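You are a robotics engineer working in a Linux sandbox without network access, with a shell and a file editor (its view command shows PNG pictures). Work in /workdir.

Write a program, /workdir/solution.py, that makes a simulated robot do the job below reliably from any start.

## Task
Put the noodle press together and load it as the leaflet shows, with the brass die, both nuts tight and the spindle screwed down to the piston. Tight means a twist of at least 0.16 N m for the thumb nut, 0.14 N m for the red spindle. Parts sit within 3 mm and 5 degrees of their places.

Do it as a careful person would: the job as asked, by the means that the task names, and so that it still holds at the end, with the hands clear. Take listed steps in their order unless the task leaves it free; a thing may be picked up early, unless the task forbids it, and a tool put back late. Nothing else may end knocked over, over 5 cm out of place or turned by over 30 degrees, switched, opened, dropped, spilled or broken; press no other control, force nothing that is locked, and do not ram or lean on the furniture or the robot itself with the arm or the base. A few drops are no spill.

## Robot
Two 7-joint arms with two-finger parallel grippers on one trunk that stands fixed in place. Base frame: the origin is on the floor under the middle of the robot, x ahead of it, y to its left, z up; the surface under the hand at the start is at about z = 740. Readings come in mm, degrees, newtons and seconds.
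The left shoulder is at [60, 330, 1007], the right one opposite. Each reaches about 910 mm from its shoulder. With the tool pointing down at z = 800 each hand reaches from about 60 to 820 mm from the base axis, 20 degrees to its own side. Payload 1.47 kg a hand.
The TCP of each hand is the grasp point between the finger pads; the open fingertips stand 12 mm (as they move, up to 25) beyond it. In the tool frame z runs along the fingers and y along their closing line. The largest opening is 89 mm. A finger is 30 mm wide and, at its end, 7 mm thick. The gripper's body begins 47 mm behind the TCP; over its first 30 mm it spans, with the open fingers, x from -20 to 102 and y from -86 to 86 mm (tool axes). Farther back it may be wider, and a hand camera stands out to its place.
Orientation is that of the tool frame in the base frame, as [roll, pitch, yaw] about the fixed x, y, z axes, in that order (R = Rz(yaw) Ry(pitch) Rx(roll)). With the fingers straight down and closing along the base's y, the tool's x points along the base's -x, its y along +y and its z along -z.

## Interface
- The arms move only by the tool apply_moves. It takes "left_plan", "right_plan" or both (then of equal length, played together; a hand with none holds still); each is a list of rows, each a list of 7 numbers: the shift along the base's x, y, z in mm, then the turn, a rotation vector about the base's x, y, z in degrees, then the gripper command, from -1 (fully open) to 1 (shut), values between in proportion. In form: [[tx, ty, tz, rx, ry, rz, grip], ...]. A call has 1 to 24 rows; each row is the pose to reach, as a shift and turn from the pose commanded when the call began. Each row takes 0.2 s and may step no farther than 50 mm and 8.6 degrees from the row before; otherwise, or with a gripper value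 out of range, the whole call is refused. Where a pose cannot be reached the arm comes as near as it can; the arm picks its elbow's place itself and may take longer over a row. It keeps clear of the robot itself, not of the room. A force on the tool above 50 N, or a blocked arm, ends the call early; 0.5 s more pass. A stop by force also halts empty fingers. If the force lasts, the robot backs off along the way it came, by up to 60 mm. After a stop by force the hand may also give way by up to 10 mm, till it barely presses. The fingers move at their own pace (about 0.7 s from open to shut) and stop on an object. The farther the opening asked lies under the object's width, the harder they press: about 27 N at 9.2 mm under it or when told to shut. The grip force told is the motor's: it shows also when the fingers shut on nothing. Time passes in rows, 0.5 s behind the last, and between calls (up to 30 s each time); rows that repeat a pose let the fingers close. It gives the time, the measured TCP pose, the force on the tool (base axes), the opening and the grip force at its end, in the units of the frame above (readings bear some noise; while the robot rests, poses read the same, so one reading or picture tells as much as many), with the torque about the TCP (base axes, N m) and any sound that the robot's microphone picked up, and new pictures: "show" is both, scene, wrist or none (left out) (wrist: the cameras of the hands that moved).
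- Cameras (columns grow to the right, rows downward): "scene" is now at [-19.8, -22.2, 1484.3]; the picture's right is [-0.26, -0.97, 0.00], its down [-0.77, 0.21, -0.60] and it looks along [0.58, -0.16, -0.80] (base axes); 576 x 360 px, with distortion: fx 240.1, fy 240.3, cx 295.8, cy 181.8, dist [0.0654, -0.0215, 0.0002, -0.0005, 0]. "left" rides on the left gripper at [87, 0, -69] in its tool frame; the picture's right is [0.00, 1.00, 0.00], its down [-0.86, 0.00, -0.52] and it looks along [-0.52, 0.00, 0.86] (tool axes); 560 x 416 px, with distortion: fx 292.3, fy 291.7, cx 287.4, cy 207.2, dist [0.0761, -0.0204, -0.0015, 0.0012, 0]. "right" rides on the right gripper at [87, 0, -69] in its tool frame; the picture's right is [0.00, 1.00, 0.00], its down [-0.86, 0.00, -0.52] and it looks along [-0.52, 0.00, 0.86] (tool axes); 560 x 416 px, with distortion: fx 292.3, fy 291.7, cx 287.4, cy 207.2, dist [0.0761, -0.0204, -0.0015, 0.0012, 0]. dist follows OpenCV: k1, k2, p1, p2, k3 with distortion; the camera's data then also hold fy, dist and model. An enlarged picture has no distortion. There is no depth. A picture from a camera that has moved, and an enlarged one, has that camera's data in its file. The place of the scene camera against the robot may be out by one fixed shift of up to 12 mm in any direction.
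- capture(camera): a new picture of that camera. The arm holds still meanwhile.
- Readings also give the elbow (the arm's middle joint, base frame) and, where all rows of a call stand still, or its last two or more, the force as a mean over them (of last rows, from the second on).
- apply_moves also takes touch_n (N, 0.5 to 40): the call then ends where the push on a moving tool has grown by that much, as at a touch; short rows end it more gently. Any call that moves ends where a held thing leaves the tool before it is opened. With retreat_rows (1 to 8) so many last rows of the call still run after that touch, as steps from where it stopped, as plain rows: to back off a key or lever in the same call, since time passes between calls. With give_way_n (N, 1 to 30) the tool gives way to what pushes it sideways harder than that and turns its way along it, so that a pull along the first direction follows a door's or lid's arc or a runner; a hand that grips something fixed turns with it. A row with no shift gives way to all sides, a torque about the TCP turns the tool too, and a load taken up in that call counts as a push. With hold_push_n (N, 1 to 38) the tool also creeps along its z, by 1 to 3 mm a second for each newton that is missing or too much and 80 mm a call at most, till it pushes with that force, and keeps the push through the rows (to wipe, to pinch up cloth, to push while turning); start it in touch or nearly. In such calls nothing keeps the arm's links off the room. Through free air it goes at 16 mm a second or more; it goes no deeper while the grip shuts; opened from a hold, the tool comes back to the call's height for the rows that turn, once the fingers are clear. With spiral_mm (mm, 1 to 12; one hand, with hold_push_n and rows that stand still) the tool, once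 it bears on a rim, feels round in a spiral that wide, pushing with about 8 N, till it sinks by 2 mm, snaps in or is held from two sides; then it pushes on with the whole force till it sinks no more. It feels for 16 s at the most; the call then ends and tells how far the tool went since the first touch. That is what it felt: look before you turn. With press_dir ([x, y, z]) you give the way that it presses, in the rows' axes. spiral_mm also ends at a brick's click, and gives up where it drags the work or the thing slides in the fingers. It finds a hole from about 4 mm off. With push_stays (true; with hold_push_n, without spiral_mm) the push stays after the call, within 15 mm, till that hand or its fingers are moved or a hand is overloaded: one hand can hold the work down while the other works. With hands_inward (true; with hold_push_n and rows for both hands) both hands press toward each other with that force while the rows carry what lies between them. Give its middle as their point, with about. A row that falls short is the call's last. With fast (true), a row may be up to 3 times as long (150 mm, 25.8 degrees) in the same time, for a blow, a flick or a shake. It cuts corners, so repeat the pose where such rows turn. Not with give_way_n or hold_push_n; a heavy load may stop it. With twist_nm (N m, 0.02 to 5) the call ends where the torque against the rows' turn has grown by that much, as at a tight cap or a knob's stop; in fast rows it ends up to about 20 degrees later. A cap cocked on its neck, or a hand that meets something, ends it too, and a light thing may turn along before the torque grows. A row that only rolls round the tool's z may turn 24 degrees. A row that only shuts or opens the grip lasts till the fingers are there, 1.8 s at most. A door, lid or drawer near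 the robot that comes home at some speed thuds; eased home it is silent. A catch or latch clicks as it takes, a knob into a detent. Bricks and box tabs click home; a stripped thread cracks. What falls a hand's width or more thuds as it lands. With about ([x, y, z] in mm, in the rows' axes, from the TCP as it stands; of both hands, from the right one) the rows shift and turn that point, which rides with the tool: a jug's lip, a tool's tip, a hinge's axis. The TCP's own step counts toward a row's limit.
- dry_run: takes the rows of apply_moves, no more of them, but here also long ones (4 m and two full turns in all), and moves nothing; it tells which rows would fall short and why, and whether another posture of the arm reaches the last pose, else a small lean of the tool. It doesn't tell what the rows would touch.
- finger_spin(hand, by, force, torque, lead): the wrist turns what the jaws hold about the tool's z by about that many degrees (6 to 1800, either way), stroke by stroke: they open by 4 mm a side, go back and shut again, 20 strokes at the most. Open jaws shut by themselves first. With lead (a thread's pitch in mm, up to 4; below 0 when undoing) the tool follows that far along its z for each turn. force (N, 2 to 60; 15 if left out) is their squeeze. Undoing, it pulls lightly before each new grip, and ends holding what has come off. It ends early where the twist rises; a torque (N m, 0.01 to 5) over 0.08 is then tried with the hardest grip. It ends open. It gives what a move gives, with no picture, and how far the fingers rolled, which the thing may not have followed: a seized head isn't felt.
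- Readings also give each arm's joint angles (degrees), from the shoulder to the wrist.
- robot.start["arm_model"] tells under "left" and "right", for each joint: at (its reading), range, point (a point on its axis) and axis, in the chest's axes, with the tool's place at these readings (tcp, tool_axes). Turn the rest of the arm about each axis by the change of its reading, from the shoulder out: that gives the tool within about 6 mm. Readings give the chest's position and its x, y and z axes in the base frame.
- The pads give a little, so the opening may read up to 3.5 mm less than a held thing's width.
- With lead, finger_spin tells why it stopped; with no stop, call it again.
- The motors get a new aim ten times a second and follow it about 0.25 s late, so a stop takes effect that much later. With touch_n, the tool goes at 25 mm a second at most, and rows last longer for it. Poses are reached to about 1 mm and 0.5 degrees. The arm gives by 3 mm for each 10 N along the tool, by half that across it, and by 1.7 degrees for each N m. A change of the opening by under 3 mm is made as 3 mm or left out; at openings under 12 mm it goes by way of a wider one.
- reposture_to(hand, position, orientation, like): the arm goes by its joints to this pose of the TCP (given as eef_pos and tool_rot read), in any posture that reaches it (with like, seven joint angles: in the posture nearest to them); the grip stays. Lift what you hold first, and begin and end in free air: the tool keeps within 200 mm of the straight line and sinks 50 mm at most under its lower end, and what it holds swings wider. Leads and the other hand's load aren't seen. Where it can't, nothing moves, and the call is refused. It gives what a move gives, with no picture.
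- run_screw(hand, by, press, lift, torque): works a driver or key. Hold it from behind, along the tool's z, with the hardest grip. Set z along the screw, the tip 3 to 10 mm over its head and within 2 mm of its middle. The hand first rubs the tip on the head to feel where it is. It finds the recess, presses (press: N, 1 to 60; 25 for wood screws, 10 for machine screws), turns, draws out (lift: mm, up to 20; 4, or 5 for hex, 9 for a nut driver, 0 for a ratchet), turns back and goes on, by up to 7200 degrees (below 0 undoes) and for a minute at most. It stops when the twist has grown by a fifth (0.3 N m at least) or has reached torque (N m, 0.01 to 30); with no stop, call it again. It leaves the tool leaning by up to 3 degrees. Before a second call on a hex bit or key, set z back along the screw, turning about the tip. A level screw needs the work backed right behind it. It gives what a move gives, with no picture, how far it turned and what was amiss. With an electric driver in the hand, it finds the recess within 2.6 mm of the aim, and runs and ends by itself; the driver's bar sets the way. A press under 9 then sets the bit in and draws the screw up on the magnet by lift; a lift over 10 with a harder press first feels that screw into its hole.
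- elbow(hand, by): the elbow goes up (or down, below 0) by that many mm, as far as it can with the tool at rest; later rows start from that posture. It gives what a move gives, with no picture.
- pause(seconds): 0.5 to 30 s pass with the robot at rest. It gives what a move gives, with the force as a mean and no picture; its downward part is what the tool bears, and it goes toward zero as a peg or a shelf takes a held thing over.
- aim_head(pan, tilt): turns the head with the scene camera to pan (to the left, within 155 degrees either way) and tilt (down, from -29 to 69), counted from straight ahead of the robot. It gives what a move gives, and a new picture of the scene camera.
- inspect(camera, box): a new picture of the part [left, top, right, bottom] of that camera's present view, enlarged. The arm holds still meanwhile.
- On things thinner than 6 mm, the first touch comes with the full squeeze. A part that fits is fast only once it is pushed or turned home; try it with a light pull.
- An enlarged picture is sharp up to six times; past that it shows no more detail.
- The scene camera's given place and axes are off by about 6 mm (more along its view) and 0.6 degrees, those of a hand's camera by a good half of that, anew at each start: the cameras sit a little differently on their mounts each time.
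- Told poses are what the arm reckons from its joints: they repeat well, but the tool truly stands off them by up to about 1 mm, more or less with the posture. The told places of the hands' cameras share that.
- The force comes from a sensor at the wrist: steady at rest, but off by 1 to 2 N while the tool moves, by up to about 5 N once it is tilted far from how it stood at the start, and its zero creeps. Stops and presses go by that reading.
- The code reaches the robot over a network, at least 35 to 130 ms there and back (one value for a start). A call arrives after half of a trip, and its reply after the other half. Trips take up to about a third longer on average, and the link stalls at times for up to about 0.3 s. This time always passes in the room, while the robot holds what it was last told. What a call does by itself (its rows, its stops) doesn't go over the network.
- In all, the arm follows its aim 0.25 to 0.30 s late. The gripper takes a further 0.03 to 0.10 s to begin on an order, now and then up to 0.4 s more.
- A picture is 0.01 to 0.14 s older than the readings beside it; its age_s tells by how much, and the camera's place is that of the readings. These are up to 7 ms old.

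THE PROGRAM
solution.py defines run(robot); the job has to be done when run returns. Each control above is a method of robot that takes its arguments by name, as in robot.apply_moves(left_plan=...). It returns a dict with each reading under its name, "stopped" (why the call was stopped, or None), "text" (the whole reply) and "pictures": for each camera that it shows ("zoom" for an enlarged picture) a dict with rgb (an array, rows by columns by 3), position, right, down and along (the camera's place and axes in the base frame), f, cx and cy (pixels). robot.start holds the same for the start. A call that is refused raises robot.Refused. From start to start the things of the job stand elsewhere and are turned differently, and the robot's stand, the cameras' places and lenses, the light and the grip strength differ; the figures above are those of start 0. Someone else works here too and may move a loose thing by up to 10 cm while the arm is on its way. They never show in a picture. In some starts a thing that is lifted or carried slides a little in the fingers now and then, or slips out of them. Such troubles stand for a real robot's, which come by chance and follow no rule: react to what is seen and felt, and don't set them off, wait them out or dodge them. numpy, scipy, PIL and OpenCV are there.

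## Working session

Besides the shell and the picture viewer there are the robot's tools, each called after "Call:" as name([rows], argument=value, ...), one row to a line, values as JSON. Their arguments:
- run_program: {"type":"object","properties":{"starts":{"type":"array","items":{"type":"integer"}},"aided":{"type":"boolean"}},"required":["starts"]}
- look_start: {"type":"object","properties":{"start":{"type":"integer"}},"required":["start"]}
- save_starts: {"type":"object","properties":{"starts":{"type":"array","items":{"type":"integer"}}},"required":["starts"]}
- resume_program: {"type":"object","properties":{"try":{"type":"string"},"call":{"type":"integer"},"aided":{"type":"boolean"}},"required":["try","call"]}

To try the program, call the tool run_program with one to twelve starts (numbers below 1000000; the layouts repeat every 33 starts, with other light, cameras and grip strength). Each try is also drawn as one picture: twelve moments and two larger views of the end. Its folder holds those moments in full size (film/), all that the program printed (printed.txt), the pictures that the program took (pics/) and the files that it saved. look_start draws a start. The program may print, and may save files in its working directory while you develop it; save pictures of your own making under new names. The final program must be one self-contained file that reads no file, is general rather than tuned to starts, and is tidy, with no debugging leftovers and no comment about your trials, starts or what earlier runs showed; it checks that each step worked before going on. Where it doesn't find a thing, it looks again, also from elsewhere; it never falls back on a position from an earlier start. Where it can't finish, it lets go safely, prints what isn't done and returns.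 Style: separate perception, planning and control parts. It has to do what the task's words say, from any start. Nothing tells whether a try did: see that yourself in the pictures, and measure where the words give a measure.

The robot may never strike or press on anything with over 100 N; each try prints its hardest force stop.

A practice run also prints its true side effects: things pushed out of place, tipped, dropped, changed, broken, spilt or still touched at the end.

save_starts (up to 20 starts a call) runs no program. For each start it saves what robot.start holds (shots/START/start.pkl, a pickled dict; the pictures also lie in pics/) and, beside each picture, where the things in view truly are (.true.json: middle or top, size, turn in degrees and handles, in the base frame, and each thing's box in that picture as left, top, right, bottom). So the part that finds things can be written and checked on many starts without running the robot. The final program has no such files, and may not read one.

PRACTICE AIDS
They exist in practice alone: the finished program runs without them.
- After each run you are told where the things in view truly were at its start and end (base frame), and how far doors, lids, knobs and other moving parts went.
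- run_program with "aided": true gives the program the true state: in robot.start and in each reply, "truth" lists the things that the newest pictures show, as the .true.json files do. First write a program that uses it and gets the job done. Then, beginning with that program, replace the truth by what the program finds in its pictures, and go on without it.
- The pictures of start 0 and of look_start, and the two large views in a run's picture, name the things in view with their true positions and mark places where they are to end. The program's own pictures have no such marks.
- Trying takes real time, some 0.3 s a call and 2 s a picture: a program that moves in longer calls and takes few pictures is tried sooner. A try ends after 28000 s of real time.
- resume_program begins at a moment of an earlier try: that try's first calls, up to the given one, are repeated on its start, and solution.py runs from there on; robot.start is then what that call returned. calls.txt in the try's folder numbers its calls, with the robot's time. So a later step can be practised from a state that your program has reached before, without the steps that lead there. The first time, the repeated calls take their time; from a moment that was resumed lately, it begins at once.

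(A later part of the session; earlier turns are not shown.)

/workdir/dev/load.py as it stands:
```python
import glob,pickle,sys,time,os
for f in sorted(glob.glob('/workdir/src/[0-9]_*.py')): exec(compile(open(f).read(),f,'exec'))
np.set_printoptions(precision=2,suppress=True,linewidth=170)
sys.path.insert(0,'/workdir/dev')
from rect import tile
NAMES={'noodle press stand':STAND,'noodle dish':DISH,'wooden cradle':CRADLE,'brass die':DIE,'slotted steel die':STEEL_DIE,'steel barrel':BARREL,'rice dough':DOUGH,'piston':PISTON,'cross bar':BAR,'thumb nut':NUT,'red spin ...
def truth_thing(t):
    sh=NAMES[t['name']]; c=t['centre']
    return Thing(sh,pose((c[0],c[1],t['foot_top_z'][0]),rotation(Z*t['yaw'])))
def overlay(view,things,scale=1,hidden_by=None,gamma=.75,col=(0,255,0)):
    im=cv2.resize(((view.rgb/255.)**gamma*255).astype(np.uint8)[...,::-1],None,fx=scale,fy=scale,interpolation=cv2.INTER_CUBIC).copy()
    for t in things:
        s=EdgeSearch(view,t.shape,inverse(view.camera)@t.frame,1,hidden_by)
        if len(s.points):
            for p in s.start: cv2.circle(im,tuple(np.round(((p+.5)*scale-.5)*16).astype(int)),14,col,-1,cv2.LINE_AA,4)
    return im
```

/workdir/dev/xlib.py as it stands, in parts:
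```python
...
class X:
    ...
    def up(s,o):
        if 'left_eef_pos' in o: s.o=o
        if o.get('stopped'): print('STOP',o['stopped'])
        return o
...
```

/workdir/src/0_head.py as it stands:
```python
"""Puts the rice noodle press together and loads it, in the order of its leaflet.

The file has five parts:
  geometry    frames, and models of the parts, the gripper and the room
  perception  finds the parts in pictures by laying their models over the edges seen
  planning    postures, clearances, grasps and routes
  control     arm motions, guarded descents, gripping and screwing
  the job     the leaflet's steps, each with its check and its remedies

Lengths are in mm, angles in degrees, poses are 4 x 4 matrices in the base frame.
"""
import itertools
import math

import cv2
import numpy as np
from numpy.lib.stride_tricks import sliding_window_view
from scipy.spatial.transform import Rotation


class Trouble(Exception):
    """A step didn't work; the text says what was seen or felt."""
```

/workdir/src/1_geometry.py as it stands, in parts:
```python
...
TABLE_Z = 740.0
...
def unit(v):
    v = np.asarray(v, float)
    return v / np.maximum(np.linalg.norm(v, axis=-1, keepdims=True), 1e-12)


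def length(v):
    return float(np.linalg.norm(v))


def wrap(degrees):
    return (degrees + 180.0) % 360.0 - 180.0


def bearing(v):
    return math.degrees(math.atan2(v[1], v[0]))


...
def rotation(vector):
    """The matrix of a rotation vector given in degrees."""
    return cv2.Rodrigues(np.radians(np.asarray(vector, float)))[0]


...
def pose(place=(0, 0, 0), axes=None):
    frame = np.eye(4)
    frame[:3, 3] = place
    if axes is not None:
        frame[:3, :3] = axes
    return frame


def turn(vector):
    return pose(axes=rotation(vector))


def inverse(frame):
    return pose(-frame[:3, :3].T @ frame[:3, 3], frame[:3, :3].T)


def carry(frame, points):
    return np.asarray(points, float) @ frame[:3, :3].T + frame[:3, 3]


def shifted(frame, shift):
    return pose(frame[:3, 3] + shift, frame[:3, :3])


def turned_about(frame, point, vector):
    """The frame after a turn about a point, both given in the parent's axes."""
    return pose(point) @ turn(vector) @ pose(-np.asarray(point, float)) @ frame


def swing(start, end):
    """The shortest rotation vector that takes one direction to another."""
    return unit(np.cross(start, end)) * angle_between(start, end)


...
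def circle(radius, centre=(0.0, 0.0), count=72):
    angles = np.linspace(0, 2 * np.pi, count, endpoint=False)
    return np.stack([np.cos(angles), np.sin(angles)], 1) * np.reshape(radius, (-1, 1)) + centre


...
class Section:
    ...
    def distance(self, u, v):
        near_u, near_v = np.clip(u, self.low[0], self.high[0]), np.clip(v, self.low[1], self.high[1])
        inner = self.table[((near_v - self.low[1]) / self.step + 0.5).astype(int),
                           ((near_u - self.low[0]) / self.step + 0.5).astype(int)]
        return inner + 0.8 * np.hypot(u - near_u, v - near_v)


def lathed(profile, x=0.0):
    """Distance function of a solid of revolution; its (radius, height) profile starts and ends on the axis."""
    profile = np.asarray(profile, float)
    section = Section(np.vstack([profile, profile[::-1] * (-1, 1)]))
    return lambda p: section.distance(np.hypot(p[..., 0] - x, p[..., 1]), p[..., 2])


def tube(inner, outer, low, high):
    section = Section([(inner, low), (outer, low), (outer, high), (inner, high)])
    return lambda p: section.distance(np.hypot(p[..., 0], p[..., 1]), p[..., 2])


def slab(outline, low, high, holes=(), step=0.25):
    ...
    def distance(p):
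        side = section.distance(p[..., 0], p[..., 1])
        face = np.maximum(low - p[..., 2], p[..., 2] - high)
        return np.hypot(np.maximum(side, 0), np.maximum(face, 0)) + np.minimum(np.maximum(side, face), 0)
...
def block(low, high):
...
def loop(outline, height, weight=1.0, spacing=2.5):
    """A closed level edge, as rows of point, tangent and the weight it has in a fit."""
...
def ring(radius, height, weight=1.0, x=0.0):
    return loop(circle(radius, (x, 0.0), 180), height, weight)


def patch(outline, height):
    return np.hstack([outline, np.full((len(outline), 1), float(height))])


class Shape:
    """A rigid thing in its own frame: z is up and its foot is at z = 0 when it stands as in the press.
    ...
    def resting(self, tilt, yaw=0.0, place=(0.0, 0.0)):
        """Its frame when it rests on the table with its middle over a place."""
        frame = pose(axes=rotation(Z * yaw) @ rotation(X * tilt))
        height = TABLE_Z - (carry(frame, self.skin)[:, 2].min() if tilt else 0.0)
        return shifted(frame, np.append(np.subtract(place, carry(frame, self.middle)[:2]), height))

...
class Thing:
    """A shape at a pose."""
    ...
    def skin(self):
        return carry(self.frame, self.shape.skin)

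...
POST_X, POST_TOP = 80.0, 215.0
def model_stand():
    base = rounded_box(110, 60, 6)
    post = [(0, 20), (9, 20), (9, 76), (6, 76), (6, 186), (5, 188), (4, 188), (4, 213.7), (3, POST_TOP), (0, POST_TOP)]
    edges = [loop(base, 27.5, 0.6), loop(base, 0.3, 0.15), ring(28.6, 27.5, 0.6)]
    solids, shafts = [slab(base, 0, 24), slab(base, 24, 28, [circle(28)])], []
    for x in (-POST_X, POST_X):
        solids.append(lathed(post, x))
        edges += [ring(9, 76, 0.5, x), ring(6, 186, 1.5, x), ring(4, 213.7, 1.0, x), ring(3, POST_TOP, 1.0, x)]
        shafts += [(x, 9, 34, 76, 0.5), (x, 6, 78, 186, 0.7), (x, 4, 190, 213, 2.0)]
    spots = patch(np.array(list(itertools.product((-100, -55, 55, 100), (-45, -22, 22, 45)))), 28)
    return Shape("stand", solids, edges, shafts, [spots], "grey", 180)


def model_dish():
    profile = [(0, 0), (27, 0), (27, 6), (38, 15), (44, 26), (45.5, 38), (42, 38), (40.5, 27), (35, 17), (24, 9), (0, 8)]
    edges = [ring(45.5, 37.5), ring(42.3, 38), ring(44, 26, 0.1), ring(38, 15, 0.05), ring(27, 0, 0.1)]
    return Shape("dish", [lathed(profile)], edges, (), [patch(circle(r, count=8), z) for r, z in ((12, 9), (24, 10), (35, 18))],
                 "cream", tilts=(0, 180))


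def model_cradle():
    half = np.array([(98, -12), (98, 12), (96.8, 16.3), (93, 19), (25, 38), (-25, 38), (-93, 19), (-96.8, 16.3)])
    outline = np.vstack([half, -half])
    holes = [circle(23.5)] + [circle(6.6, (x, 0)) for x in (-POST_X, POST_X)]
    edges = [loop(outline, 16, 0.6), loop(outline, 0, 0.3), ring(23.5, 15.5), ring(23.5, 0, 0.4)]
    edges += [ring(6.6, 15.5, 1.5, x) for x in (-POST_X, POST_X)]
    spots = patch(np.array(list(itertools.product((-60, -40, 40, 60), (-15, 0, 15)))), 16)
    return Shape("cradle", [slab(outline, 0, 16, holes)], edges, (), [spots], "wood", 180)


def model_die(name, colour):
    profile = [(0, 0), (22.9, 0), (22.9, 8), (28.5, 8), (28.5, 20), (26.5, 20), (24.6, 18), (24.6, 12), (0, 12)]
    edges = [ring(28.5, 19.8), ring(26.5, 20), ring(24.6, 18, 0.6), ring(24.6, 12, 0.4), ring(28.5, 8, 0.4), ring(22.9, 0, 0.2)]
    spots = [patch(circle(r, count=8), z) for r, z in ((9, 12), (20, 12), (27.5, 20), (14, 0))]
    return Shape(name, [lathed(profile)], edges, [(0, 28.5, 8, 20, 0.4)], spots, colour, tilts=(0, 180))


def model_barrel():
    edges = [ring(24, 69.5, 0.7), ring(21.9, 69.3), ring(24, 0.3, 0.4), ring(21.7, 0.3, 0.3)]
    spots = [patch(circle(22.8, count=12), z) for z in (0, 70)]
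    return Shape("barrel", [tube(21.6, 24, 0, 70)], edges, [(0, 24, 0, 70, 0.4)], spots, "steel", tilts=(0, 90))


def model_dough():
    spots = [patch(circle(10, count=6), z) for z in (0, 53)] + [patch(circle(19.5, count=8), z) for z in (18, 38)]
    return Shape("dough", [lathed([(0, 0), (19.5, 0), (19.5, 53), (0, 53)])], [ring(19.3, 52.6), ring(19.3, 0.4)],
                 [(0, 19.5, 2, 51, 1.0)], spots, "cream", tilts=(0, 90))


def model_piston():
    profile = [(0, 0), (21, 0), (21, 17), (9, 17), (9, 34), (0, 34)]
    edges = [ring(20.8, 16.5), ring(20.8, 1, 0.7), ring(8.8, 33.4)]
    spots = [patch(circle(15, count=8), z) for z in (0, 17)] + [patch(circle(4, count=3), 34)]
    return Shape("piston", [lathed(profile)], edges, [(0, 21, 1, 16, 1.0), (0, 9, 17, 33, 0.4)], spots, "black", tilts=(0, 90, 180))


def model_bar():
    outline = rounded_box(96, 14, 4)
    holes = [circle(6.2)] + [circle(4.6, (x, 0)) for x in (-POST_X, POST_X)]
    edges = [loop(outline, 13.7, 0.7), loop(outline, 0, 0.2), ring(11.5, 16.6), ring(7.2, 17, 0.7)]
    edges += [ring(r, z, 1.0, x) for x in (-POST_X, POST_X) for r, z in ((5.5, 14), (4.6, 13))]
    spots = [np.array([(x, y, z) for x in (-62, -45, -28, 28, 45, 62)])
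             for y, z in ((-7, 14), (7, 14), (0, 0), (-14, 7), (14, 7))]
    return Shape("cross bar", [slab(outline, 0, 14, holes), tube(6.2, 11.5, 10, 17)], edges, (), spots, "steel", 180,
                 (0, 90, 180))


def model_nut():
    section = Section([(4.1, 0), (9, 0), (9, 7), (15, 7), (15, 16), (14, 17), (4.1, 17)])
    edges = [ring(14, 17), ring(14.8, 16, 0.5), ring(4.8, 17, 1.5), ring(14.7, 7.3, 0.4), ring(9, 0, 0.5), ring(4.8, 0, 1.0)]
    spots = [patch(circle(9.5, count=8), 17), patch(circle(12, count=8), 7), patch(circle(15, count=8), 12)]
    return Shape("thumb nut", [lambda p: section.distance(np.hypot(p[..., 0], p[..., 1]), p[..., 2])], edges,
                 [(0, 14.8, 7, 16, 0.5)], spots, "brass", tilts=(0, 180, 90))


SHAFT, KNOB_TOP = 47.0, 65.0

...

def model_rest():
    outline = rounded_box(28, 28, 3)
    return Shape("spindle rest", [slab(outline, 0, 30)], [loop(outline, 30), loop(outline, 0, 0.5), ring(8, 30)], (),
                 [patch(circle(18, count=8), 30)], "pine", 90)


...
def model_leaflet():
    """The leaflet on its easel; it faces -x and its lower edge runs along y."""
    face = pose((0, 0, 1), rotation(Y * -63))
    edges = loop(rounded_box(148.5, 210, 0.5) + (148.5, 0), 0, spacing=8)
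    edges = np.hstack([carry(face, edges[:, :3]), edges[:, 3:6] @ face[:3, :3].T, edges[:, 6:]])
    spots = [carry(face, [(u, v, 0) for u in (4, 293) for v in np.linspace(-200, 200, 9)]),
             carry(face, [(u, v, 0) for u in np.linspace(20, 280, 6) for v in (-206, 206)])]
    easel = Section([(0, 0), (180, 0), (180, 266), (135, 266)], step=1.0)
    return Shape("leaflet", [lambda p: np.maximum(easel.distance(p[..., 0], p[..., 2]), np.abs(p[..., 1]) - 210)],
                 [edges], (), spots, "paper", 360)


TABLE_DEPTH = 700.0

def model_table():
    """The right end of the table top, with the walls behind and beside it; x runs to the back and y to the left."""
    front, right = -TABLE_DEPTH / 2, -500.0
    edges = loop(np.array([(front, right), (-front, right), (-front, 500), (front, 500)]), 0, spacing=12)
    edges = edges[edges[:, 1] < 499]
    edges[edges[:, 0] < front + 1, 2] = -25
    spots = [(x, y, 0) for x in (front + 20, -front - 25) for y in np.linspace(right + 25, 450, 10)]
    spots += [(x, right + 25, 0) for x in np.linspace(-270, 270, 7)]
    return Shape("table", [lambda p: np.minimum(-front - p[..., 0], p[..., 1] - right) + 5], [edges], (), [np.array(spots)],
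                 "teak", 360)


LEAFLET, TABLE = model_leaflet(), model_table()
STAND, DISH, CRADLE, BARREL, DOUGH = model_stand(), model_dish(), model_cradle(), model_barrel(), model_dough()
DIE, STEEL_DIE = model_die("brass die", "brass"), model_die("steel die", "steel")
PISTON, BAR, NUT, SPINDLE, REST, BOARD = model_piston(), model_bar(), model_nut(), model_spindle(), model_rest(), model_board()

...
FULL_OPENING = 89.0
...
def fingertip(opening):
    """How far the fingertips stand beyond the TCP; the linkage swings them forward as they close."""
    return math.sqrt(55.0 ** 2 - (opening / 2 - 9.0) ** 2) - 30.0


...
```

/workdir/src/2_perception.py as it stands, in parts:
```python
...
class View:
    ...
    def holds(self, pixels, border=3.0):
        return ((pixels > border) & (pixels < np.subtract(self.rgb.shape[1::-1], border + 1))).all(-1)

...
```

View /tmp/a.png

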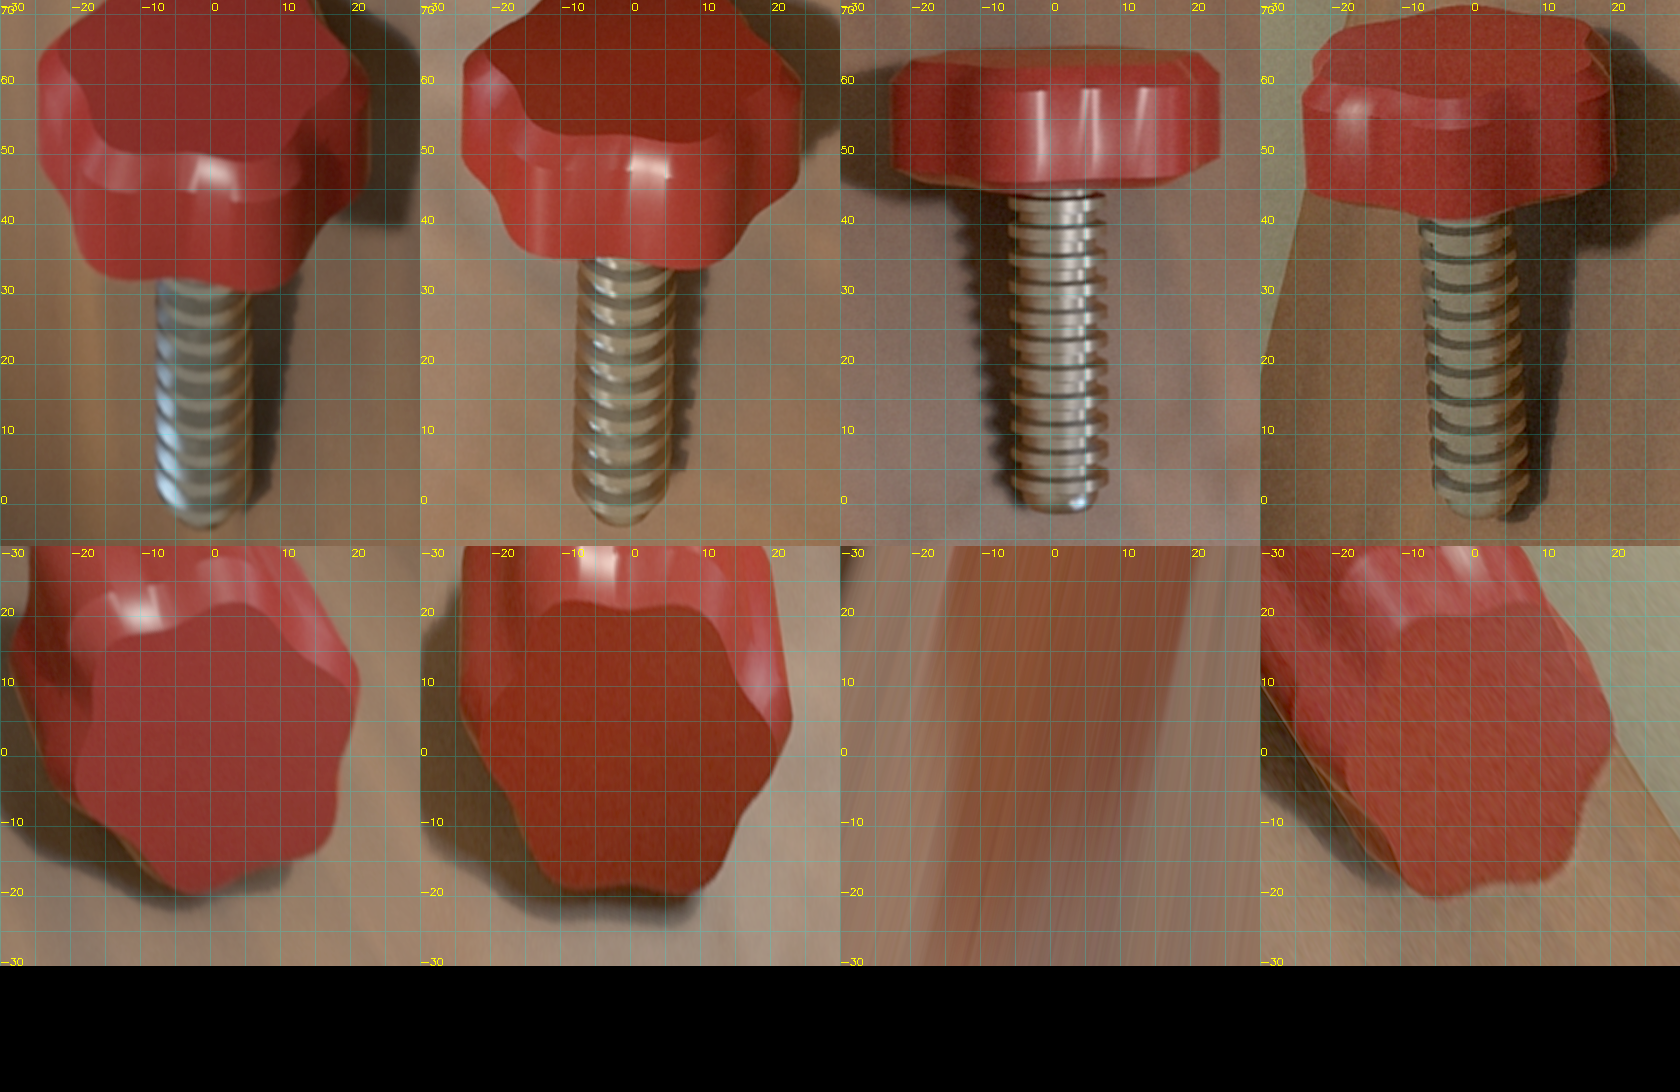

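```bash
cd /workdir; python3 - <<'E'
p='/workdir/src/1_geometry.py'
s=open(p).read()
def R(a,b):
    global s
    assert a in s,a
    s=s.replace(a,b)
R("ring(28.6, 27.5, 0.6)","ring(28.7, 26.4, 0.4)")
R("ring(6, 186, 1.5, x), ring(4, 213.7, 1.0, x), ring(3, POST_TOP, 1.0, x)","ring(6, 186.6, 1.5, x), ring(4, 213.9, 1.0, x), ring(3, POST_TOP, 1.0, x)")
R("[ring(45.5, 37.5), ring(42.3, 38), ring(44, 26, 0.1)","[ring(45.2, 37.2), ring(42.3, 38, 0.15), ring(44.3, 26, 0.2)")
R("half = np.array([(98, -12), (98, 12), (96.8, 16.3), (93, 19), (25, 38), (-25, 38), (-93, 19), (-96.8, 16.3)])",
  "half = np.array([(97.7, -12), (97.7, 12), (96.4, 16), (92.8, 18.4), (25, 37.6), (-25, 37.6), (-92.8, 18.4), (-96.4, 16)])")
R("ring(23.5, 15.5), ring(23.5, 0, 0.4)]","ring(23.8, 15.2), ring(23.7, 0.3, 0.4)]")
R("ring(6.6, 15.5, 1.5, x)","ring(6.5, 15.5, 1.5, x)")
R("[ring(28.5, 19.8), ring(26.5, 20), ring(24.6, 18, 0.6), ring(24.6, 12, 0.4)","[ring(28.5, 19.1), ring(26, 19.8, 0.6), ring(24.6, 18, 0.6), ring(24.7, 12.3, 0.4)")
R("(28.5, 8), (28.5, 20), (26.5, 20), (24.6, 18)","(28.5, 8), (28.5, 19.1), (27.6, 20), (26.2, 20), (24.6, 18)")
R("[ring(24, 69.5, 0.7), ring(21.9, 69.3)","[ring(24, 69.5, 0.5), ring(21.9, 69.4)")
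R("lathed([(0, 0), (19.5, 0), (19.5, 53), (0, 53)])], [ring(19.3, 52.6), ring(19.3, 0.4)],\n                 [(0, 19.5, 2, 51, 1.0)]",
  "lathed(profile)], [ring(18.9, 51.8), ring(18.9, 1)], [(0, 19.7, 3, 50, 1.0)]")
R('''def model_dough():
''','''def model_dough():
    profile = [(0, 0), (17.5, 0), (19.7, 2.5), (19.7, 50.5), (17.5, 53), (0, 53)]
''')
R("profile = [(0, 0), (21, 0), (21, 17), (9, 17), (9, 34), (0, 34)]","profile = [(0, 0), (19.5, 0), (20.8, 1.5), (20.8, 15.3), (19.5, 17), (9, 17), (9, 34), (0, 34)]")
R("[ring(20.8, 16.5), ring(20.8, 1, 0.7), ring(8.8, 33.4)]","[ring(20.2, 16.2), ring(20.6, 1.2, 0.7), ring(8.9, 33.2)]")
R("[(0, 21, 1, 16, 1.0), (0, 9, 17, 33, 0.4)]","[(0, 20.8, 1, 16, 1.0), (0, 9, 17, 33, 0.4)]")
R("holes = [circle(6.2)]","holes = [circle(7.3)]")
R("ring(11.5, 16.6), ring(7.2, 17, 0.7)]","ring(12, 15.7), ring(8.1, 17, 0.7)]")
R("edges += [ring(r, z, 1.0, x) for x in (-POST_X, POST_X) for r, z in ((5.5, 14), (4.6, 13))]","edges += [ring(4.5, 13.3, 2.0, x) for x in (-POST_X, POST_X)]")
R("tube(6.2, 11.5, 10, 17)","tube(7.3, 12, 10, 16.6)")
R("[ring(14, 17), ring(14.8, 16, 0.5), ring(4.8, 17, 1.5), ring(14.7, 7.3, 0.4)","[ring(14.05, 16.9), ring(14.9, 16, 0.3), ring(4.85, 16.9, 1.5), ring(15, 7.2, 0.4)")
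R("[(0, 14.8, 7, 16, 0.5)]","[(0, 15, 7, 16, 0.5)]")
old=s[s.index("SHAFT, KNOB_TOP = 47.0"):s.index("def model_rest")]
R(old,'''SHAFT, KNOB_TOP = 48.0, 65.0


def model_spindle():
    lobes = 1 + 0.065 * np.cos(6 * np.linspace(0, 2 * np.pi, 144, endpoint=False))
    knob, top = circle(22.1 * lobes, count=144), circle(19.7 * lobes, count=144)
    edges = [loop(knob, KNOB_TOP - 3, 0.5), loop(knob, SHAFT + 0.5), loop(top, KNOB_TOP, 0.8), ring(4.5, 0.3)]
    solids = [slab(knob, SHAFT, KNOB_TOP - 3), slab(top, SHAFT, KNOB_TOP), lathed([(0, 0), (4.5, 0), (6.9, 3), (6.9, 50), (0, 50)])]
    spots = [patch(circle(14, count=6), z) for z in (SHAFT, KNOB_TOP)] + [patch(knob[::12], 55)]
    return Shape("spindle", solids, edges, [(0, 6.9, 3, SHAFT, 1.0)], spots, "red", 60, (71, 180))


''')
old=s[s.index("def model_table"):s.index("LEAFLET, TABLE =")]
R(old,'''def model_table():
    """The right end of the table top; x runs to the back and y to the left.

    Its solids are the walls behind and beside it and the things of the next work place.
    """
    front, right = -TABLE_DEPTH / 2, -500.0
    edges = loop(np.array([(front, right), (-front, right), (-front, 500), (front, 500)]), 0, spacing=12)
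    edges = edges[edges[:, 1] < 499]
    edges[edges[:, 0] < front + 1, 2] = -25
    spots = [(x, y, 0) for x in (front + 20, -front - 25) for y in np.linspace(right + 25, 450, 10)]
    spots += [(x, right + 25, 0) for x in np.linspace(-270, 270, 7)]
    solids = [lambda p: np.minimum(-front - p[..., 0], p[..., 1] - right) + 5, block((front, 740, -50), (-front, 1500, 110))]
    return Shape("table", solids, [edges], (), [np.array(spots)], "teak", 360)


''')
R("face = pose((0, 0, 1), rotation(Y * -63))","face = pose((0, 0, 1), rotation(Y * -64))")
R('''def carry(frame, points):
    return np.asarray(points, float) @ frame[:3, :3].T + frame[:3, 3]


def shifted(frame, shift):
    return pose(frame[:3, 3] + shift, frame[:3, :3])
''','''def carry(frame, points):
    """Points given in a frame, or in each of an array of frames, in the parent's axes."""
    turned = np.asarray(points, float) @ np.swapaxes(frame[..., :3, :3], -1, -2)
    return turned + (frame[:3, 3] if frame.ndim == 2 else frame[..., None, :3, 3])


def shifted(frame, shift):
    return pose(shift) @ frame


def backed(tool, way):
    """A tool's pose after it has drawn back along its own axis."""
    return tool @ pose(Z * -way)
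''')
R('''def wrap(degrees):''','''def dot(a, b):
    return (a * b).sum(-1)


def wrap(degrees):''')
open(p,'w').write(s)
E
cat > src/3_planning.py <<'E'


# ======================================================================================
# Planning
# ======================================================================================

SIDES = ("left", "right")
SHOULDERS = {"left": np.array([60.0, 330.0, 1007.0]), "right": np.array([60.0, -330.0, 1007.0])}
UPPER_ARM, UPPER_CRANK = math.hypot(52.5, 293.0), math.atan2(52.5, 293.0)
FOREARM, FOREARM_CRANK = math.hypot(77.5, 342.5), math.atan2(77.5, 342.5)
WRIST_BACK, WRIST_ASIDE = 247.0, 76.0
HOVER = 75.0


def other_side(side):
    return SIDES[1 - SIDES.index(side)]


class Postures:
    """The elbow-up postures of an arm for an array of tool poses."""

    def __init__(self, side, tools):
        self.side, axis = side, tools[..., :3, 2]
        flange = tools[..., :3, 3] - WRIST_BACK * axis - SHOULDERS[side]
        aside = unit(axis * dot(flange, axis)[..., None] - flange)
        for _ in range(5):
            wrist = flange + WRIST_ASIDE * aside
            self.reach = np.linalg.norm(wrist, axis=-1)
            span, along = np.clip(self.reach, 100, UPPER_ARM + FOREARM - 0.1)[..., None], unit(wrist)
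            hinge = unit(np.cross(Z, along))
            ahead = (span ** 2 + UPPER_ARM ** 2 - FOREARM ** 2) / (2 * span)
            elbow = ahead * along + np.sqrt(UPPER_ARM ** 2 - ahead ** 2) * np.cross(along, hinge)
            link = unit(wrist - elbow)
            forearm = math.cos(FOREARM_CRANK) * link + math.sin(FOREARM_CRANK) * np.cross(hinge, link)
            wrist_hinge = unit(np.cross(forearm, axis))
            aside = np.cross(wrist_hinge, axis)
        upper = np.arctan2(dot(elbow, np.cross(hinge, Z)), elbow[..., 2]) - UPPER_CRANK
        bend = np.arccos(np.clip(dot(unit(elbow), link), -1, 1)) + UPPER_CRANK + FOREARM_CRANK
        self.joints = np.degrees(np.stack([
            np.arctan2(along[..., 1], along[..., 0]), upper, 0 * upper, bend,
            np.arctan2(dot(np.cross(hinge, wrist_hinge), forearm), dot(hinge, wrist_hinge)),
            np.arccos(np.clip(dot(forearm, axis), -1, 1)),
            np.arctan2(-dot(tools[..., :3, 0], wrist_hinge), -dot(tools[..., :3, 0], aside))], -1))
        self.elbow, self.wrist, self.forearm = elbow + SHOULDERS[side], wrist + SHOULDERS[side], forearm

    @property
    def readings(self):
        """The joint angles as the robot counts them: the left arm mirrors the right."""
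        return self.joints * ((-1, 1, -1, 1, -1, 1, -1) if self.side == "left" else 1)

    def strain(self, slack=0.0):
        """A cost for coming near the arm's limits, infinite beyond them; slack widens them a little."""
        swivel, _, _, _, twist, bend, roll = np.moveaxis(self.joints, -1, 0)
        inward = swivel if self.side == "right" else -swivel
        loads = [(self.reach, 590, 638, 5), (-self.reach, -290, -200, 20), (np.abs(roll), 85, 135, 12), (inward, 50, 85, 5),
                 (np.abs(twist), 30, 115, 15), (-bend, -35, -14, 6), (bend, 120, 150, 10)]
        return sum(np.where(value > limit + slack * spare, np.inf, 2 * (np.maximum(value - easy, 0) / (limit - easy)) ** 2)
                   for value, easy, limit, spare in loads)

    def balls(self):
        """Centres and radii of balls that cover the arm from the elbow to the wrist."""
        centres = [self.elbow] + [self.wrist - self.forearm * back for back in range(0, 301, 50)]
        return np.stack(centres, -2), np.array([75.0, 70, 70, 60, 55, 55, 55, 60])


@functools.lru_cache(None)
def gripper_balls(opening):
    """Centres and radii of balls that cover the gripper, in the tool frame; the first ten are its fingertips."""
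    half, tip, linkage = opening / 2, fingertip(opening), 32 + 36 * opening / FULL_OPENING
    balls = [(x, side * (half + 3), tip - back, 3.2) for back in (3, 9, 16, 24, 32) for side in (-1, 1) for x in (-12.5, -6, 0, 6, 12.5)]
    for side in (-1, 1):
        balls += [(x, side * (half + 6.5), tip - back, 6.5) for x in (-4, 4) for back in (14, 22, 30)]
        balls += [(x, side * (half + 10), tip - back, 14) for x in (-4, 4) for back in (46, 60)]
        balls += [(0, side * linkage * share, -62, 22) for share in (0.3, 0.65, 1.0)]
        balls += [(0, side * 24, z, 30) for z in (-72, -95)] + [(0, side * 14, z, 40) for z in (-115, -145)]
    balls += [(-40, 0, -88, 20), (-40, 0, -108, 20), (87, 0, -69, 21)]
    balls += [(80 - 47 * share, 0, -80 - 40 * share, 11) for share in np.linspace(0, 1, 6)]
    balls += [(0, 0, z, 52) for z in (-190, -220, -250)]
    return np.array(balls)[:, :3], np.array(balls)[:, 3]


def gripper_at(tools, opening):
    centres, radii = gripper_balls(round(opening))
    return carry(tools, centres), radii


class Scene:
    """What is known of the room: the table with its walls, and the things on it."""

    ROOMY = 30.0

    def __init__(self, table, things):
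        self.table, self.things = table, things

    def of(self, shape):
        return [thing for thing in self.things if thing.shape is shape]

    def gaps(self, centres, radii, skip=()):
        """The least gap between sets of balls and the table top, the walls and each thing, along the last axis."""
        radii = np.broadcast_to(radii, centres.shape[:-1])
        gaps = [(centres[..., 2] - radii).min(-1) - TABLE_Z, (self.table.distance(centres) - radii).min(-1) - 10.0]
        for thing in self.things:
            if thing not in skip:
                size = thing.shape.radius + self.ROOMY + (100.0 if thing.shape is LEAFLET else 0.0)
                offsets = centres - thing.centre
                near = np.einsum("...i,...i", offsets, offsets) < (size + radii) ** 2
                if near.any():
                    gap = np.full(near.shape, self.ROOMY)
                    gap[near] = thing.distance(centres[near]) - radii[near]
                    gaps.append(gap.min(-1))
        return np.minimum(np.stack(gaps, -1), self.ROOMY)

    def hand_gap(self, side, tools, opening, load=None, skip=()):
        """The least gap to anything for each pose of a hand, its arm and what it holds."""
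        sets = [gripper_at(tools, opening), Postures(side, tools).balls()]
        if load is not None:
            sets.append((carry(tools, load.skin[::2]), 0.0))
        return np.min([self.gaps(centres, radii, skip).min(-1) for centres, radii in sets], axis=0)

    def on_table(self, points, border=0.0):
        local = carry(inverse(self.table.frame), points)
        return bool((local[..., 0] > border - TABLE_DEPTH / 2).all() and (self.table.distance(points) > border).all())


def crowding(gaps):
    """A cost for narrow gaps, summed over the last axis."""
    return np.where(gaps < 1.0, np.inf, 2.0 * np.exp(-np.maximum(gaps, 0) / 4.0)).sum(-1)


# --- grips -----------------------------------------------------------------------------------

# Where the pads can bear on a shape: a frame whose y is the closing line, the stretch of its z that they can
# touch, the width there, and a cost.
Pinch = collections.namedtuple("Pinch", "frame low high width cost")
PINCHES = {
    DISH: [Pinch(pose((0, 42.2, 32), rotation(X * -8)), -7, 6, 6.5, 0), Pinch(pose(), 0, 6, 54, 2)],
    CRADLE: [Pinch(pose((0, 28.8, 0)), 1, 15, 18.5, 0.3), Pinch(pose(), 1, 15, 76, 0)],
    DIE: [Pinch(pose(), 8, 19, 57, 0)],
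    BARREL: [Pinch(pose(), 1, 69, 48, 0)],
    DOUGH: [Pinch(pose(), 41, 51, 39.4, 0), Pinch(pose(), 2, 14, 39.4, 3)],
    PISTON: [Pinch(pose(), 18, 33, 18, 0), Pinch(pose(), 2, 15, 41.6, 1)],
    BAR: [Pinch(pose((x, 0, 0)), 0, 14, 28, abs(x) / 20) for x in (0, -32, 32)] + [Pinch(pose((32, 0, 7), rotation(X * 90)), -14, 14, 14, 3)],
    NUT: [Pinch(pose(), 7.5, 16, 29.6, 0), Pinch(pose(), 0, 6.5, 18, 2)],
    SPINDLE: [Pinch(pose(), 49, 62, 42, 0), Pinch(pose(), 4, 42, 14, 0)],
}
Grip = collections.namedtuple("Grip", "frame width cost family")


def roomy_opening(width):
    return min(width + 14.0, FULL_OPENING)


@functools.lru_cache(None)
def grips_of(shape):
    """All ways to hold a shape, as tool poses in its frame; the members of a family differ only by a small shift."""
    grips = []
    for number, pinch in enumerate(PINCHES[shape]):
        heights = np.arange(pinch.low + 0.25, pinch.high, 0.5)
        line = carry(pinch.frame, heights[:, None] * Z)
        for pitch, flip in itertools.product(range(-180, 180, 15), (0, 180)):
            attitude = pinch.frame @ pose(Z * heights.mean(), rotation(Y * pitch) @ rotation(X * 180) @ rotation(Z * flip))
            for aside, depth in itertools.product((0, -8, 8), np.arange(-18, 22.1, 2.0)):
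                tool = attitude @ pose((aside, 0, depth - fingertip(pinch.width)))
                on_pad = carry(inverse(tool), line) - Z * fingertip(pinch.width)
                borne = 0.5 * ((np.abs(on_pad[:, 0]) < 13) & (on_pad[:, 2] < -1) & (on_pad[:, 2] > -34)).sum()
                if borne >= 4 and (aside == 0 or pitch % 90):
                    cost = pinch.cost + 10 / min(borne, 22) + 0.03 * abs(aside) + 0.01 * abs(depth - 8)
                    grips.append(Grip(tool, pinch.width, cost, (number, pitch, flip)))
    free = []
    for grip in grips:
        centres, radii = gripper_at(np.array([grip.frame, backed(grip.frame, 15), backed(grip.frame, 35)]), roomy_opening(grip.width))
        closed, _ = gripper_at(grip.frame, grip.width)
        free.append((shape.distance(centres) - radii).min() > 1.0 and (shape.distance(closed) - radii).min() > -1.5)
    return [grip for grip, ok in zip(grips, free) if ok]


def symmetries(shape):
    return np.array([turn(Z * yaw) for yaw in range(0, 360, shape.period or 15)])


class Holds:
    """The ways for each hand to hold a shape at a frame, coming along the tool's axis and rising straight up.

    The same holds serve to take a thing and, the other way round, to put it.
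    """

    def __init__(self, scene, shape, frame, rise, skip=(), upright=1.0, spin=0.0):
        self.scene, self.shape, self.rise, self.skip, self.grips = scene, shape, rise, skip, grips_of(shape)
        self.frames = frame @ symmetries(shape)
        tools = self.frames[None] @ np.array([grip.frame for grip in self.grips])[:, None]
        tips = np.array([gripper_balls(round(grip.width))[0][:10] for grip in self.grips])
        tilts = np.degrees(np.arccos(np.clip(-tools[..., 2, 2], -1, 1)))
        live = tilts < 80
        index = np.nonzero(live)[0]
        base = np.full(live.shape, np.inf)
        base[live] = crowding(scene.gaps(tips[index] @ np.swapaxes(tools[live][:, :3, :3], 1, 2) + tools[live][:, None, :3, 3], 3.2, skip))
        live = np.isfinite(base)
        self.tools, self.floor, self.costs, self._best = tools, base, {}, {}
        for side in SIDES:
            there = Postures(side, tools[live])
            strain = np.max([there.strain(), Postures(side, shifted(tools[live], Z * rise)).strain(),
                             Postures(side, backed(tools[live], HOVER)).strain(0.5)], axis=0)
            self.costs[side] = np.full(live.shape, np.inf)
            self.costs[side][live] = (strain + upright * (tilts[live] / 25) ** 2 + (there.reach / 900) ** 2
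                                      + ((there.joints[:, 6] + spin) / 200) ** 2)

    def bounds(self, side):
        """For each grip, a cost that its best hold can't go under."""
        return (self.costs[side] + self.floor).min(1)

    def best(self, side, number):
        """The cost and the shape's frame, among those that look the same, of the best hold with a grip."""
        if (side, number) not in self._best:
            live = np.flatnonzero(np.isfinite(self.costs[side][number]))
            tools, width = self.tools[number, live], self.grips[number].width
            coming = np.stack([backed(tools, way) for way in np.linspace(0, HOVER, 5)], 1)
            rising = np.stack([shifted(tools, Z * way) for way in np.linspace(0, self.rise, 2 + int(self.rise / 20))], 1)
            costs = self.costs[side][number, live] + np.max([
                crowding(self.scene.gaps(*gripper_at(coming, roomy_opening(width)), self.skip).min(1)),
                crowding(self.scene.gaps(*gripper_at(rising, width), self.skip).min(1))], axis=0)
            arm = Postures(side, np.concatenate([coming[:, ::4], rising[:, -1:]], 1))
            costs += crowding(self.scene.gaps(*arm.balls(), self.skip).min(1) / 2)
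            self._best[side, number] = costs.min(), self.frames[live[costs.argmin()]]
        return self._best[side, number]


Carry = collections.namedtuple("Carry", "cost side grip frames")


def best_carries(ends, sides=SIDES, count=1):
    """The cheapest ways to hold a shape with one grip at each of the given Holds, at most one per hand and family."""
    grips, queue = ends[0].grips, []
    for side in sides:
        bounds = sum(holds.bounds(side) for holds in ends) + [grip.cost for grip in grips]
        queue += [(bounds[number], side, number) for number in np.flatnonzero(np.isfinite(bounds))]
    found, tries = {}, collections.Counter()
    for bound, side, number in sorted(queue):
        if sum(way.cost <= bound for way in found.values()) >= count:
            break
        key = side, grips[number].family
        tries[key] += 1
        if tries[key] <= 6:
            costs, frames = zip(*[holds.best(side, number) for holds in ends])
            cost = grips[number].cost + sum(costs)
            if cost < (found[key].cost if key in found else np.inf):
                found[key] = Carry(cost, side, grips[number], frames)
    return sorted(found.values(), key=lambda way: way.cost)[:count]


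# --- routes ----------------------------------------------------------------------------------

def stance_of(side, tool):
    """A tool pose as place, tilt and spin, counted from the arm's own direction; mixing stances never overwinds the wrist."""
    local = rotation(Z * -bearing(tool[:3, 3] - SHOULDERS[side])) @ tool[:3, :3]
    tilt = swing(-Z, local[:, 2])
    return np.concatenate([tool[:3, 3], tilt[:2], [bearing(rotation(-tilt) @ local[:, 0])]])


def tool_of(side, stance):
    place, tilt, spin = np.array(stance[:3], float), np.append(stance[3:5], 0), stance[5]
    return pose(place, rotation(Z * bearing(place - SHOULDERS[side])) @ rotation(tilt) @ rotation(Z * spin) @ rotation(X * 180))


def stances_between(start, end, step, turn_step, eased=False):
    """Stances after the start up to the end; eased ones lie closer together at both ends."""
    steps = max(length(end[:3] - start[:3]) / step, (length(end[3:] - start[3:]) + 0.1 * length(end[:2] - start[:2])) / turn_step)
    if steps < 0.01:
        return []
    if not eased:
        return list(np.linspace(start, end, math.ceil(steps) + 1)[1:])
    count = math.ceil(steps) + 2
    speeds = np.minimum(np.minimum(np.arange(1, count + 1), np.arange(count, 0, -1)), 2.5) * np.ones(count)
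    speeds = np.minimum(speeds / 2.5, 1.0)
    return [start + (end - start) * share for share in np.cumsum(speeds) / speeds.sum()]


def plan_route(scene, side, start, end, opening, load=None, skip=()):
    """Stances through which a hand goes from one tool pose to another in free air, as low and direct as it can."""
    first, last = stance_of(side, start), stance_of(side, end)
    at_ends = scene.hand_gap(side, np.array([start, end]), opening, load, skip)
    lowest = TABLE_Z + (110.0 if load is None else 45.0 + load.skin[:, 2].max())
    routes = [[first, last]] if length(first[:3] - last[:3]) < 60 or min(first[2], last[2]) > lowest else []
    middle = (first + last) / 2
    inward = np.append(unit((SHOULDERS[side] - middle[:3]) * (1, 1, 0)), (0, 0, 0))
    for height in np.arange(max(lowest, min(first[2], last[2])), 1200, 30):
        a, b, via = (np.concatenate([stance[:2], [max(stance[2], height)], stance[3:]]) for stance in (first, last, middle))
        routes.append([first, a, b, last])
        for way in (110, 220):
            routes += [[first, a, via + way * inward, b, last], [first, a, a + way * inward, b + way * inward, b, last]]

    def effort(route):
        steps = np.diff(np.array(route)[:, :3], axis=0)
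        return np.linalg.norm(steps, axis=1).sum() + np.abs(steps[:, 2]).sum() / 2
    routes.sort(key=effort)
    for margin, route in itertools.product((22.0, 9.0), routes):
        stances = [stance for a, b in zip(route, route[1:]) for stance in stances_between(a, b, 14, 6)] or [last]
        tools = np.array([tool_of(side, stance) for stance in stances])
        ways = [np.linalg.norm(tools[:, :3, 3] - stance[:3], axis=1) for stance in (first, last)]
        if np.isfinite(Postures(side, tools[ways[0] > 40]).strain(1.0)).all():
            needed = np.minimum(margin, np.minimum(*[gap - 1.5 + 0.1 * way for gap, way in zip(at_ends, ways)]))
            if (scene.hand_gap(side, tools, opening, load, skip) > needed).all():
                return route
    raise Trouble(f"there is no free way for the {side} hand")
E
sed -i 's/^import itertools$/import collections\nimport functools\nimport itertools/' src/0_head.py
cat > dev/p1.py <<'E'
exec(open('/workdir/dev/load.py').read())
import json
def layout(s):
    th={}
    for c in ('scene','left','right'):
        for t in json.load(open(f'/workdir/shots/{s}/pics/000_{c}.true.json'))['things']: th[(t['name'],tuple(t['centre']))]=t
    things=[]
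    for t in th.values():
        if t['name']=='red spindle': things.append(Thing(SPINDLE,SPINDLE.resting(71,t['yaw'],t['centre'][:2])))
        elif t['name'] in NAMES: x=truth_thing(t); x.frame[2,3]=max(x.frame[2,3],740); things.append(x)
        elif 'leaflet' in t['name']: things.append(Thing(LEAFLET,pose(t['centre'][:2]+[740],rotation(Z*(t['yaw']+90)))@pose((-96,0,0))))
    return Scene(Thing(TABLE,pose((800,-200,740))),things)
def seats(st):
    F=st.frame; up=lambda z,x=0:F@pose((x,0,z))
    return [(DISH,up(24.5),25),(CRADLE,up(76),155),(DIE,up(84),25),(BARREL,up(96),25),(DOUGH,up(96+30),55),(PISTON,up(149),35),(BAR,up(188),42),(NUT,up(212,80),25),(NUT,up(212,-80),25),(SPINDLE,up(202),25)]
if __name__=='__main__':
  t0=time.time()
  for sh in PINCHES: print(sh.name,len(grips_of(sh)),end='; ')
  print(time.time()-t0)
  d=pickle.load(open('/workdir/shots/0/start.pkl','rb'))
  T=pose(d['left_eef_pos'],Rotation.from_euler('xyz',d['left_tool_rot'],degrees=True).as_matrix()); print(Postures('left',T).readings,d['left_joint angles'],stance_of('left',T))
  for s in range(int(sys.argv[1]),int(sys.argv[2])):
    sc=layout(s); st=sc.of(STAND)[0]; done=[]; t0=time.time(); line=''
    for sh,goal,rise in seats(st):
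        th=[t for t in sc.of(sh) if t not in done][0]
        a=Holds(sc,sh,th.frame,40,[th]); b=Holds(sc,sh,goal,rise,[th],upright=6 if sh in(NUT,SPINDLE) else 1)
        r=[best_carries(e) for e in ([a,b],[a],[b])]
        f=lambda w:'%s%.1f/%d,%d'%(w[0].side[0],w[0].cost,w[0].grip.family[0],w[0].grip.family[1]) if w else '--'
        line+=' '+sh.name.split()[-1][:4]+' '+(f(r[0]) if r[0] and r[0][0].cost<8 else '['+' '.join(map(f,r))+']')
        th.frame=goal if sh is not DOUGH else shifted(goal,Z*-30); done.append(th)
    print(s,st.frame[:2,3],line,'%.0fs'%(time.time()-t0))
E
python3 dev/p1.py 0 20
```

```text
dish 126; cradle 876; brass die 1484; barrel 1664; dough 2512; piston 1634; cross bar 3354; thumb nut 1428; spindle 2442; 5.142984390258789
[  40.35   -9.48    0.    111.29   -0.     78.19 -139.55] [35.7, -9.5, 4.3, 111.3, 0.7, 78.2, -140.3] [ 388.2    51.2  1063.4     0.      0.   -139.55]
0 [527. -68.]  dish l1.8/0,0 crad l4.0/0,0 die l3.7/0,0 barr r1.2/0,0 doug r3.3/0,0 pist l2.9/0,0 bar r3.4/0,0 nut r2.8/0,0 nut l2.7/0,0 spin [r13.1/0,-15 r3.0/0,-75 r1.2/0,0] 5s
1 [629.  -6.]  dish l2.1/0,0 crad l6.5/0,0 die l3.8/0,0 barr r2.3/0,-15 doug r4.7/0,0 pist l3.7/0,-15 bar r4.6/0,-15 nut r3.6/0,0 nut r5.9/0,-15 spin [r15.6/0,30 r3.4/0,60 r3.4/0,-15] 7s
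2 [438. 118.]  dish l1.7/0,0 crad l3.8/0,0 die l4.6/0,0 barr r1.4/0,0 doug r3.2/0,0 pist l2.4/0,0 bar l2.9/0,0 nut r2.7/0,0 nut r6.0/0,15 spin [r25.9/0,-45 r3.2/0,75 l1.1/0,0] 6s
3 [599. -52.]  dish l1.9/0,0 crad l5.3/0,0 die l4.0/0,0 barr r1.3/0,0 doug r4.8/0,-15 pist r2.5/0,0 bar r3.2/0,0 nut r6.0/0,15 nut r2.6/0,0 spin [l44.4/1,60 l4.5/0,-75 r2.1/0,0] 6s
4 [ 504. -104.]  dish r1.9/0,0 crad l4.2/0,0 die r3.5/0,0 barr r1.6/0,0 doug r3.6/0,0 pist r2.5/0,0 bar r3.0/0,0 nut r3.8/0,0 nut r2.7/0,0 spin [r13.7/0,-15 r3.0/0,75 r1.2/0,0] 7s
5 [626. 206.]  dish l1.8/0,0 crad [-- -- l2.7/0,0] die l5.0/0,-15 barr l1.4/0,0 doug l3.3/0,0 pist l2.5/0,0 bar [-- -- l1.6/0,0] nut l3.1/0,0 nut l4.0/0,0 spin [r16.5/0,30 r4.1/0,90 l1.4/0,0] 6s
6 [629.  20.]  dish r1.9/0,0 crad l5.0/0,0 die l5.0/0,0 barr l2.3/0,-15 doug l4.5/0,0 pist r3.7/0,-15 bar r4.9/0,15 nut l3.2/0,0 nut r6.5/0,-15 spin [r16.1/0,-30 r3.2/0,75 l3.4/0,-15] 6s
7 [534. 280.]  dish l1.8/0,0 crad [-- -- l2.5/0,0] die l4.2/0,0 barr l1.3/0,0 doug l5.1/0,-15 pist l2.7/0,0 bar l2.9/0,0 nut l2.5/0,0 nut l4.4/0,0 spin [r45.4/1,-60 r3.2/0,75 l1.1/0,0] 5s
8 [554. -67.]  dish l1.9/0,0 crad l4.6/0,0 die l3.4/0,0 barr r1.2/0,0 doug r3.2/0,0 pist r2.5/0,0 bar r3.0/0,0 nut r4.2/0,0 nut r2.9/0,0 spin [l16.9/0,-30 r3.0/0,75 r1.2/0,0] 6s
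9 [680. 150.]  dish l1.9/0,0 crad l4.2/0,0 die l3.6/0,0 barr r5.6/0,30 doug l4.3/0,0 pist r7.3/0,-30 bar l7.0/0,15 nut [r49.5/0,-60 r13.2/0,-60 l2.9/0,0] nut [-- -- l4.0/0,15] spin [r43.3/1,-60 r3.2/0,75 l3.4/0,-15] 6s
10 [672.  42.]  dish l1.9/0,0 crad l5.5/0,0 die l4.5/0,0 barr l2.3/0,-15 doug r5.3/0,-15 pist r4.1/0,15 bar [-- r2.3/0,0 l2.3/0,15] nut r5.9/0,15 nut [r9.7/0,-15 r4.4/0,-30 l3.3/0,0] spin [r25.4/0,45 r3.1/0,75 l3.5/0,-15] 4s
11 [599.  22.]  dish l1.7/0,0 crad l4.0/0,0 die l3.5/0,0 barr r1.5/0,0 doug r4.1/0,0 pist l3.1/0,0 bar [r10.6/1,-30 r8.5/1,-30 l1.8/0,0] nut l5.9/0,-15 nut l2.7/0,0 spin [r15.4/0,-15 r3.2/0,75 l2.8/0,0] 5s
12 [679.  29.]  dish l1.9/0,0 crad [-- l2.5/1,0 --] die l5.3/0,-15 barr l2.3/0,15 doug r5.3/0,-15 pist r3.9/0,-15 bar r6.3/1,-15 nut [l13.7/0,-30 r2.1/0,0 l10.6/0,-30] nut l5.6/0,-15 spin [l15.5/0,-30 r3.1/0,-75 l3.8/0,-15] 7s
13 [438. -93.]  dish l1.7/0,0 crad l4.1/0,0 die l3.4/0,0 barr r1.2/0,0 doug r3.1/0,0 pist r2.7/0,0 bar r2.7/0,0 nut r2.6/0,0 nut r2.9/0,0 spin [l25.8/0,-45 r3.1/0,-75 r1.1/0,0] 6s
14 [ 584. -109.]  dish r1.8/0,0 crad l5.9/0,0 die r3.5/0,0 barr r2.3/0,15 doug r3.2/0,0 pist r3.1/0,0 bar r2.9/0,0 nut [r8.5/0,15 l5.2/0,30 r1.8/0,0] nut r3.4/0,0 spin [r16.3/0,-30 r3.1/0,-75 r1.3/0,0] 7s
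15 [ 468. -105.]  dish r1.8/0,0 crad l4.3/0,0 die r3.6/0,0 barr r1.2/0,0 doug r4.2/0,0 pist l3.3/0,0 bar r2.9/0,0 nut r3.6/0,0 nut r2.8/0,0 spin [r15.3/0,-30 r3.2/0,-60 r1.1/0,0] 7s
16 [534.  25.]  dish l1.8/0,0 crad l4.0/0,0 die l3.6/0,0 barr l2.0/0,0 doug r3.7/0,0 pist r2.4/0,0 bar l3.1/0,0 nut r2.6/0,0 nut l2.6/0,0 spin [r14.9/0,30 r3.0/0,-75 l1.2/0,0] 6s
17 [606. 147.]  dish l2.0/0,0 crad l5.1/0,0 die l3.4/0,0 barr l1.5/0,0 doug r5.8/0,15 pist l4.1/0,-15 bar r7.8/0,30 nut r6.4/0,-15 nut l2.9/0,0 spin [r16.5/0,-30 r3.2/0,-60 l1.3/0,0] 6s
18 [574. -74.]  dish l1.9/0,0 crad l4.4/0,0 die l3.6/0,0 barr r1.2/0,0 doug r3.5/0,0 pist r2.6/0,0 bar r3.1/0,0 nut r5.9/0,0 nut r2.8/0,0 spin [r16.8/0,30 r4.0/0,-90 r1.3/0,0] 4s
19 [554. 150.]  dish l1.8/0,0 crad l4.6/0,0 die l3.7/0,0 barr l1.3/0,0 doug l3.4/0,0 pist r3.7/0,-15 bar l3.4/0,0 nut l2.6/0,0 nut r7.7/0,-15 spin [l11.9/0,-15 l5.1/0,-45 l1.2/0,0] 5s
```

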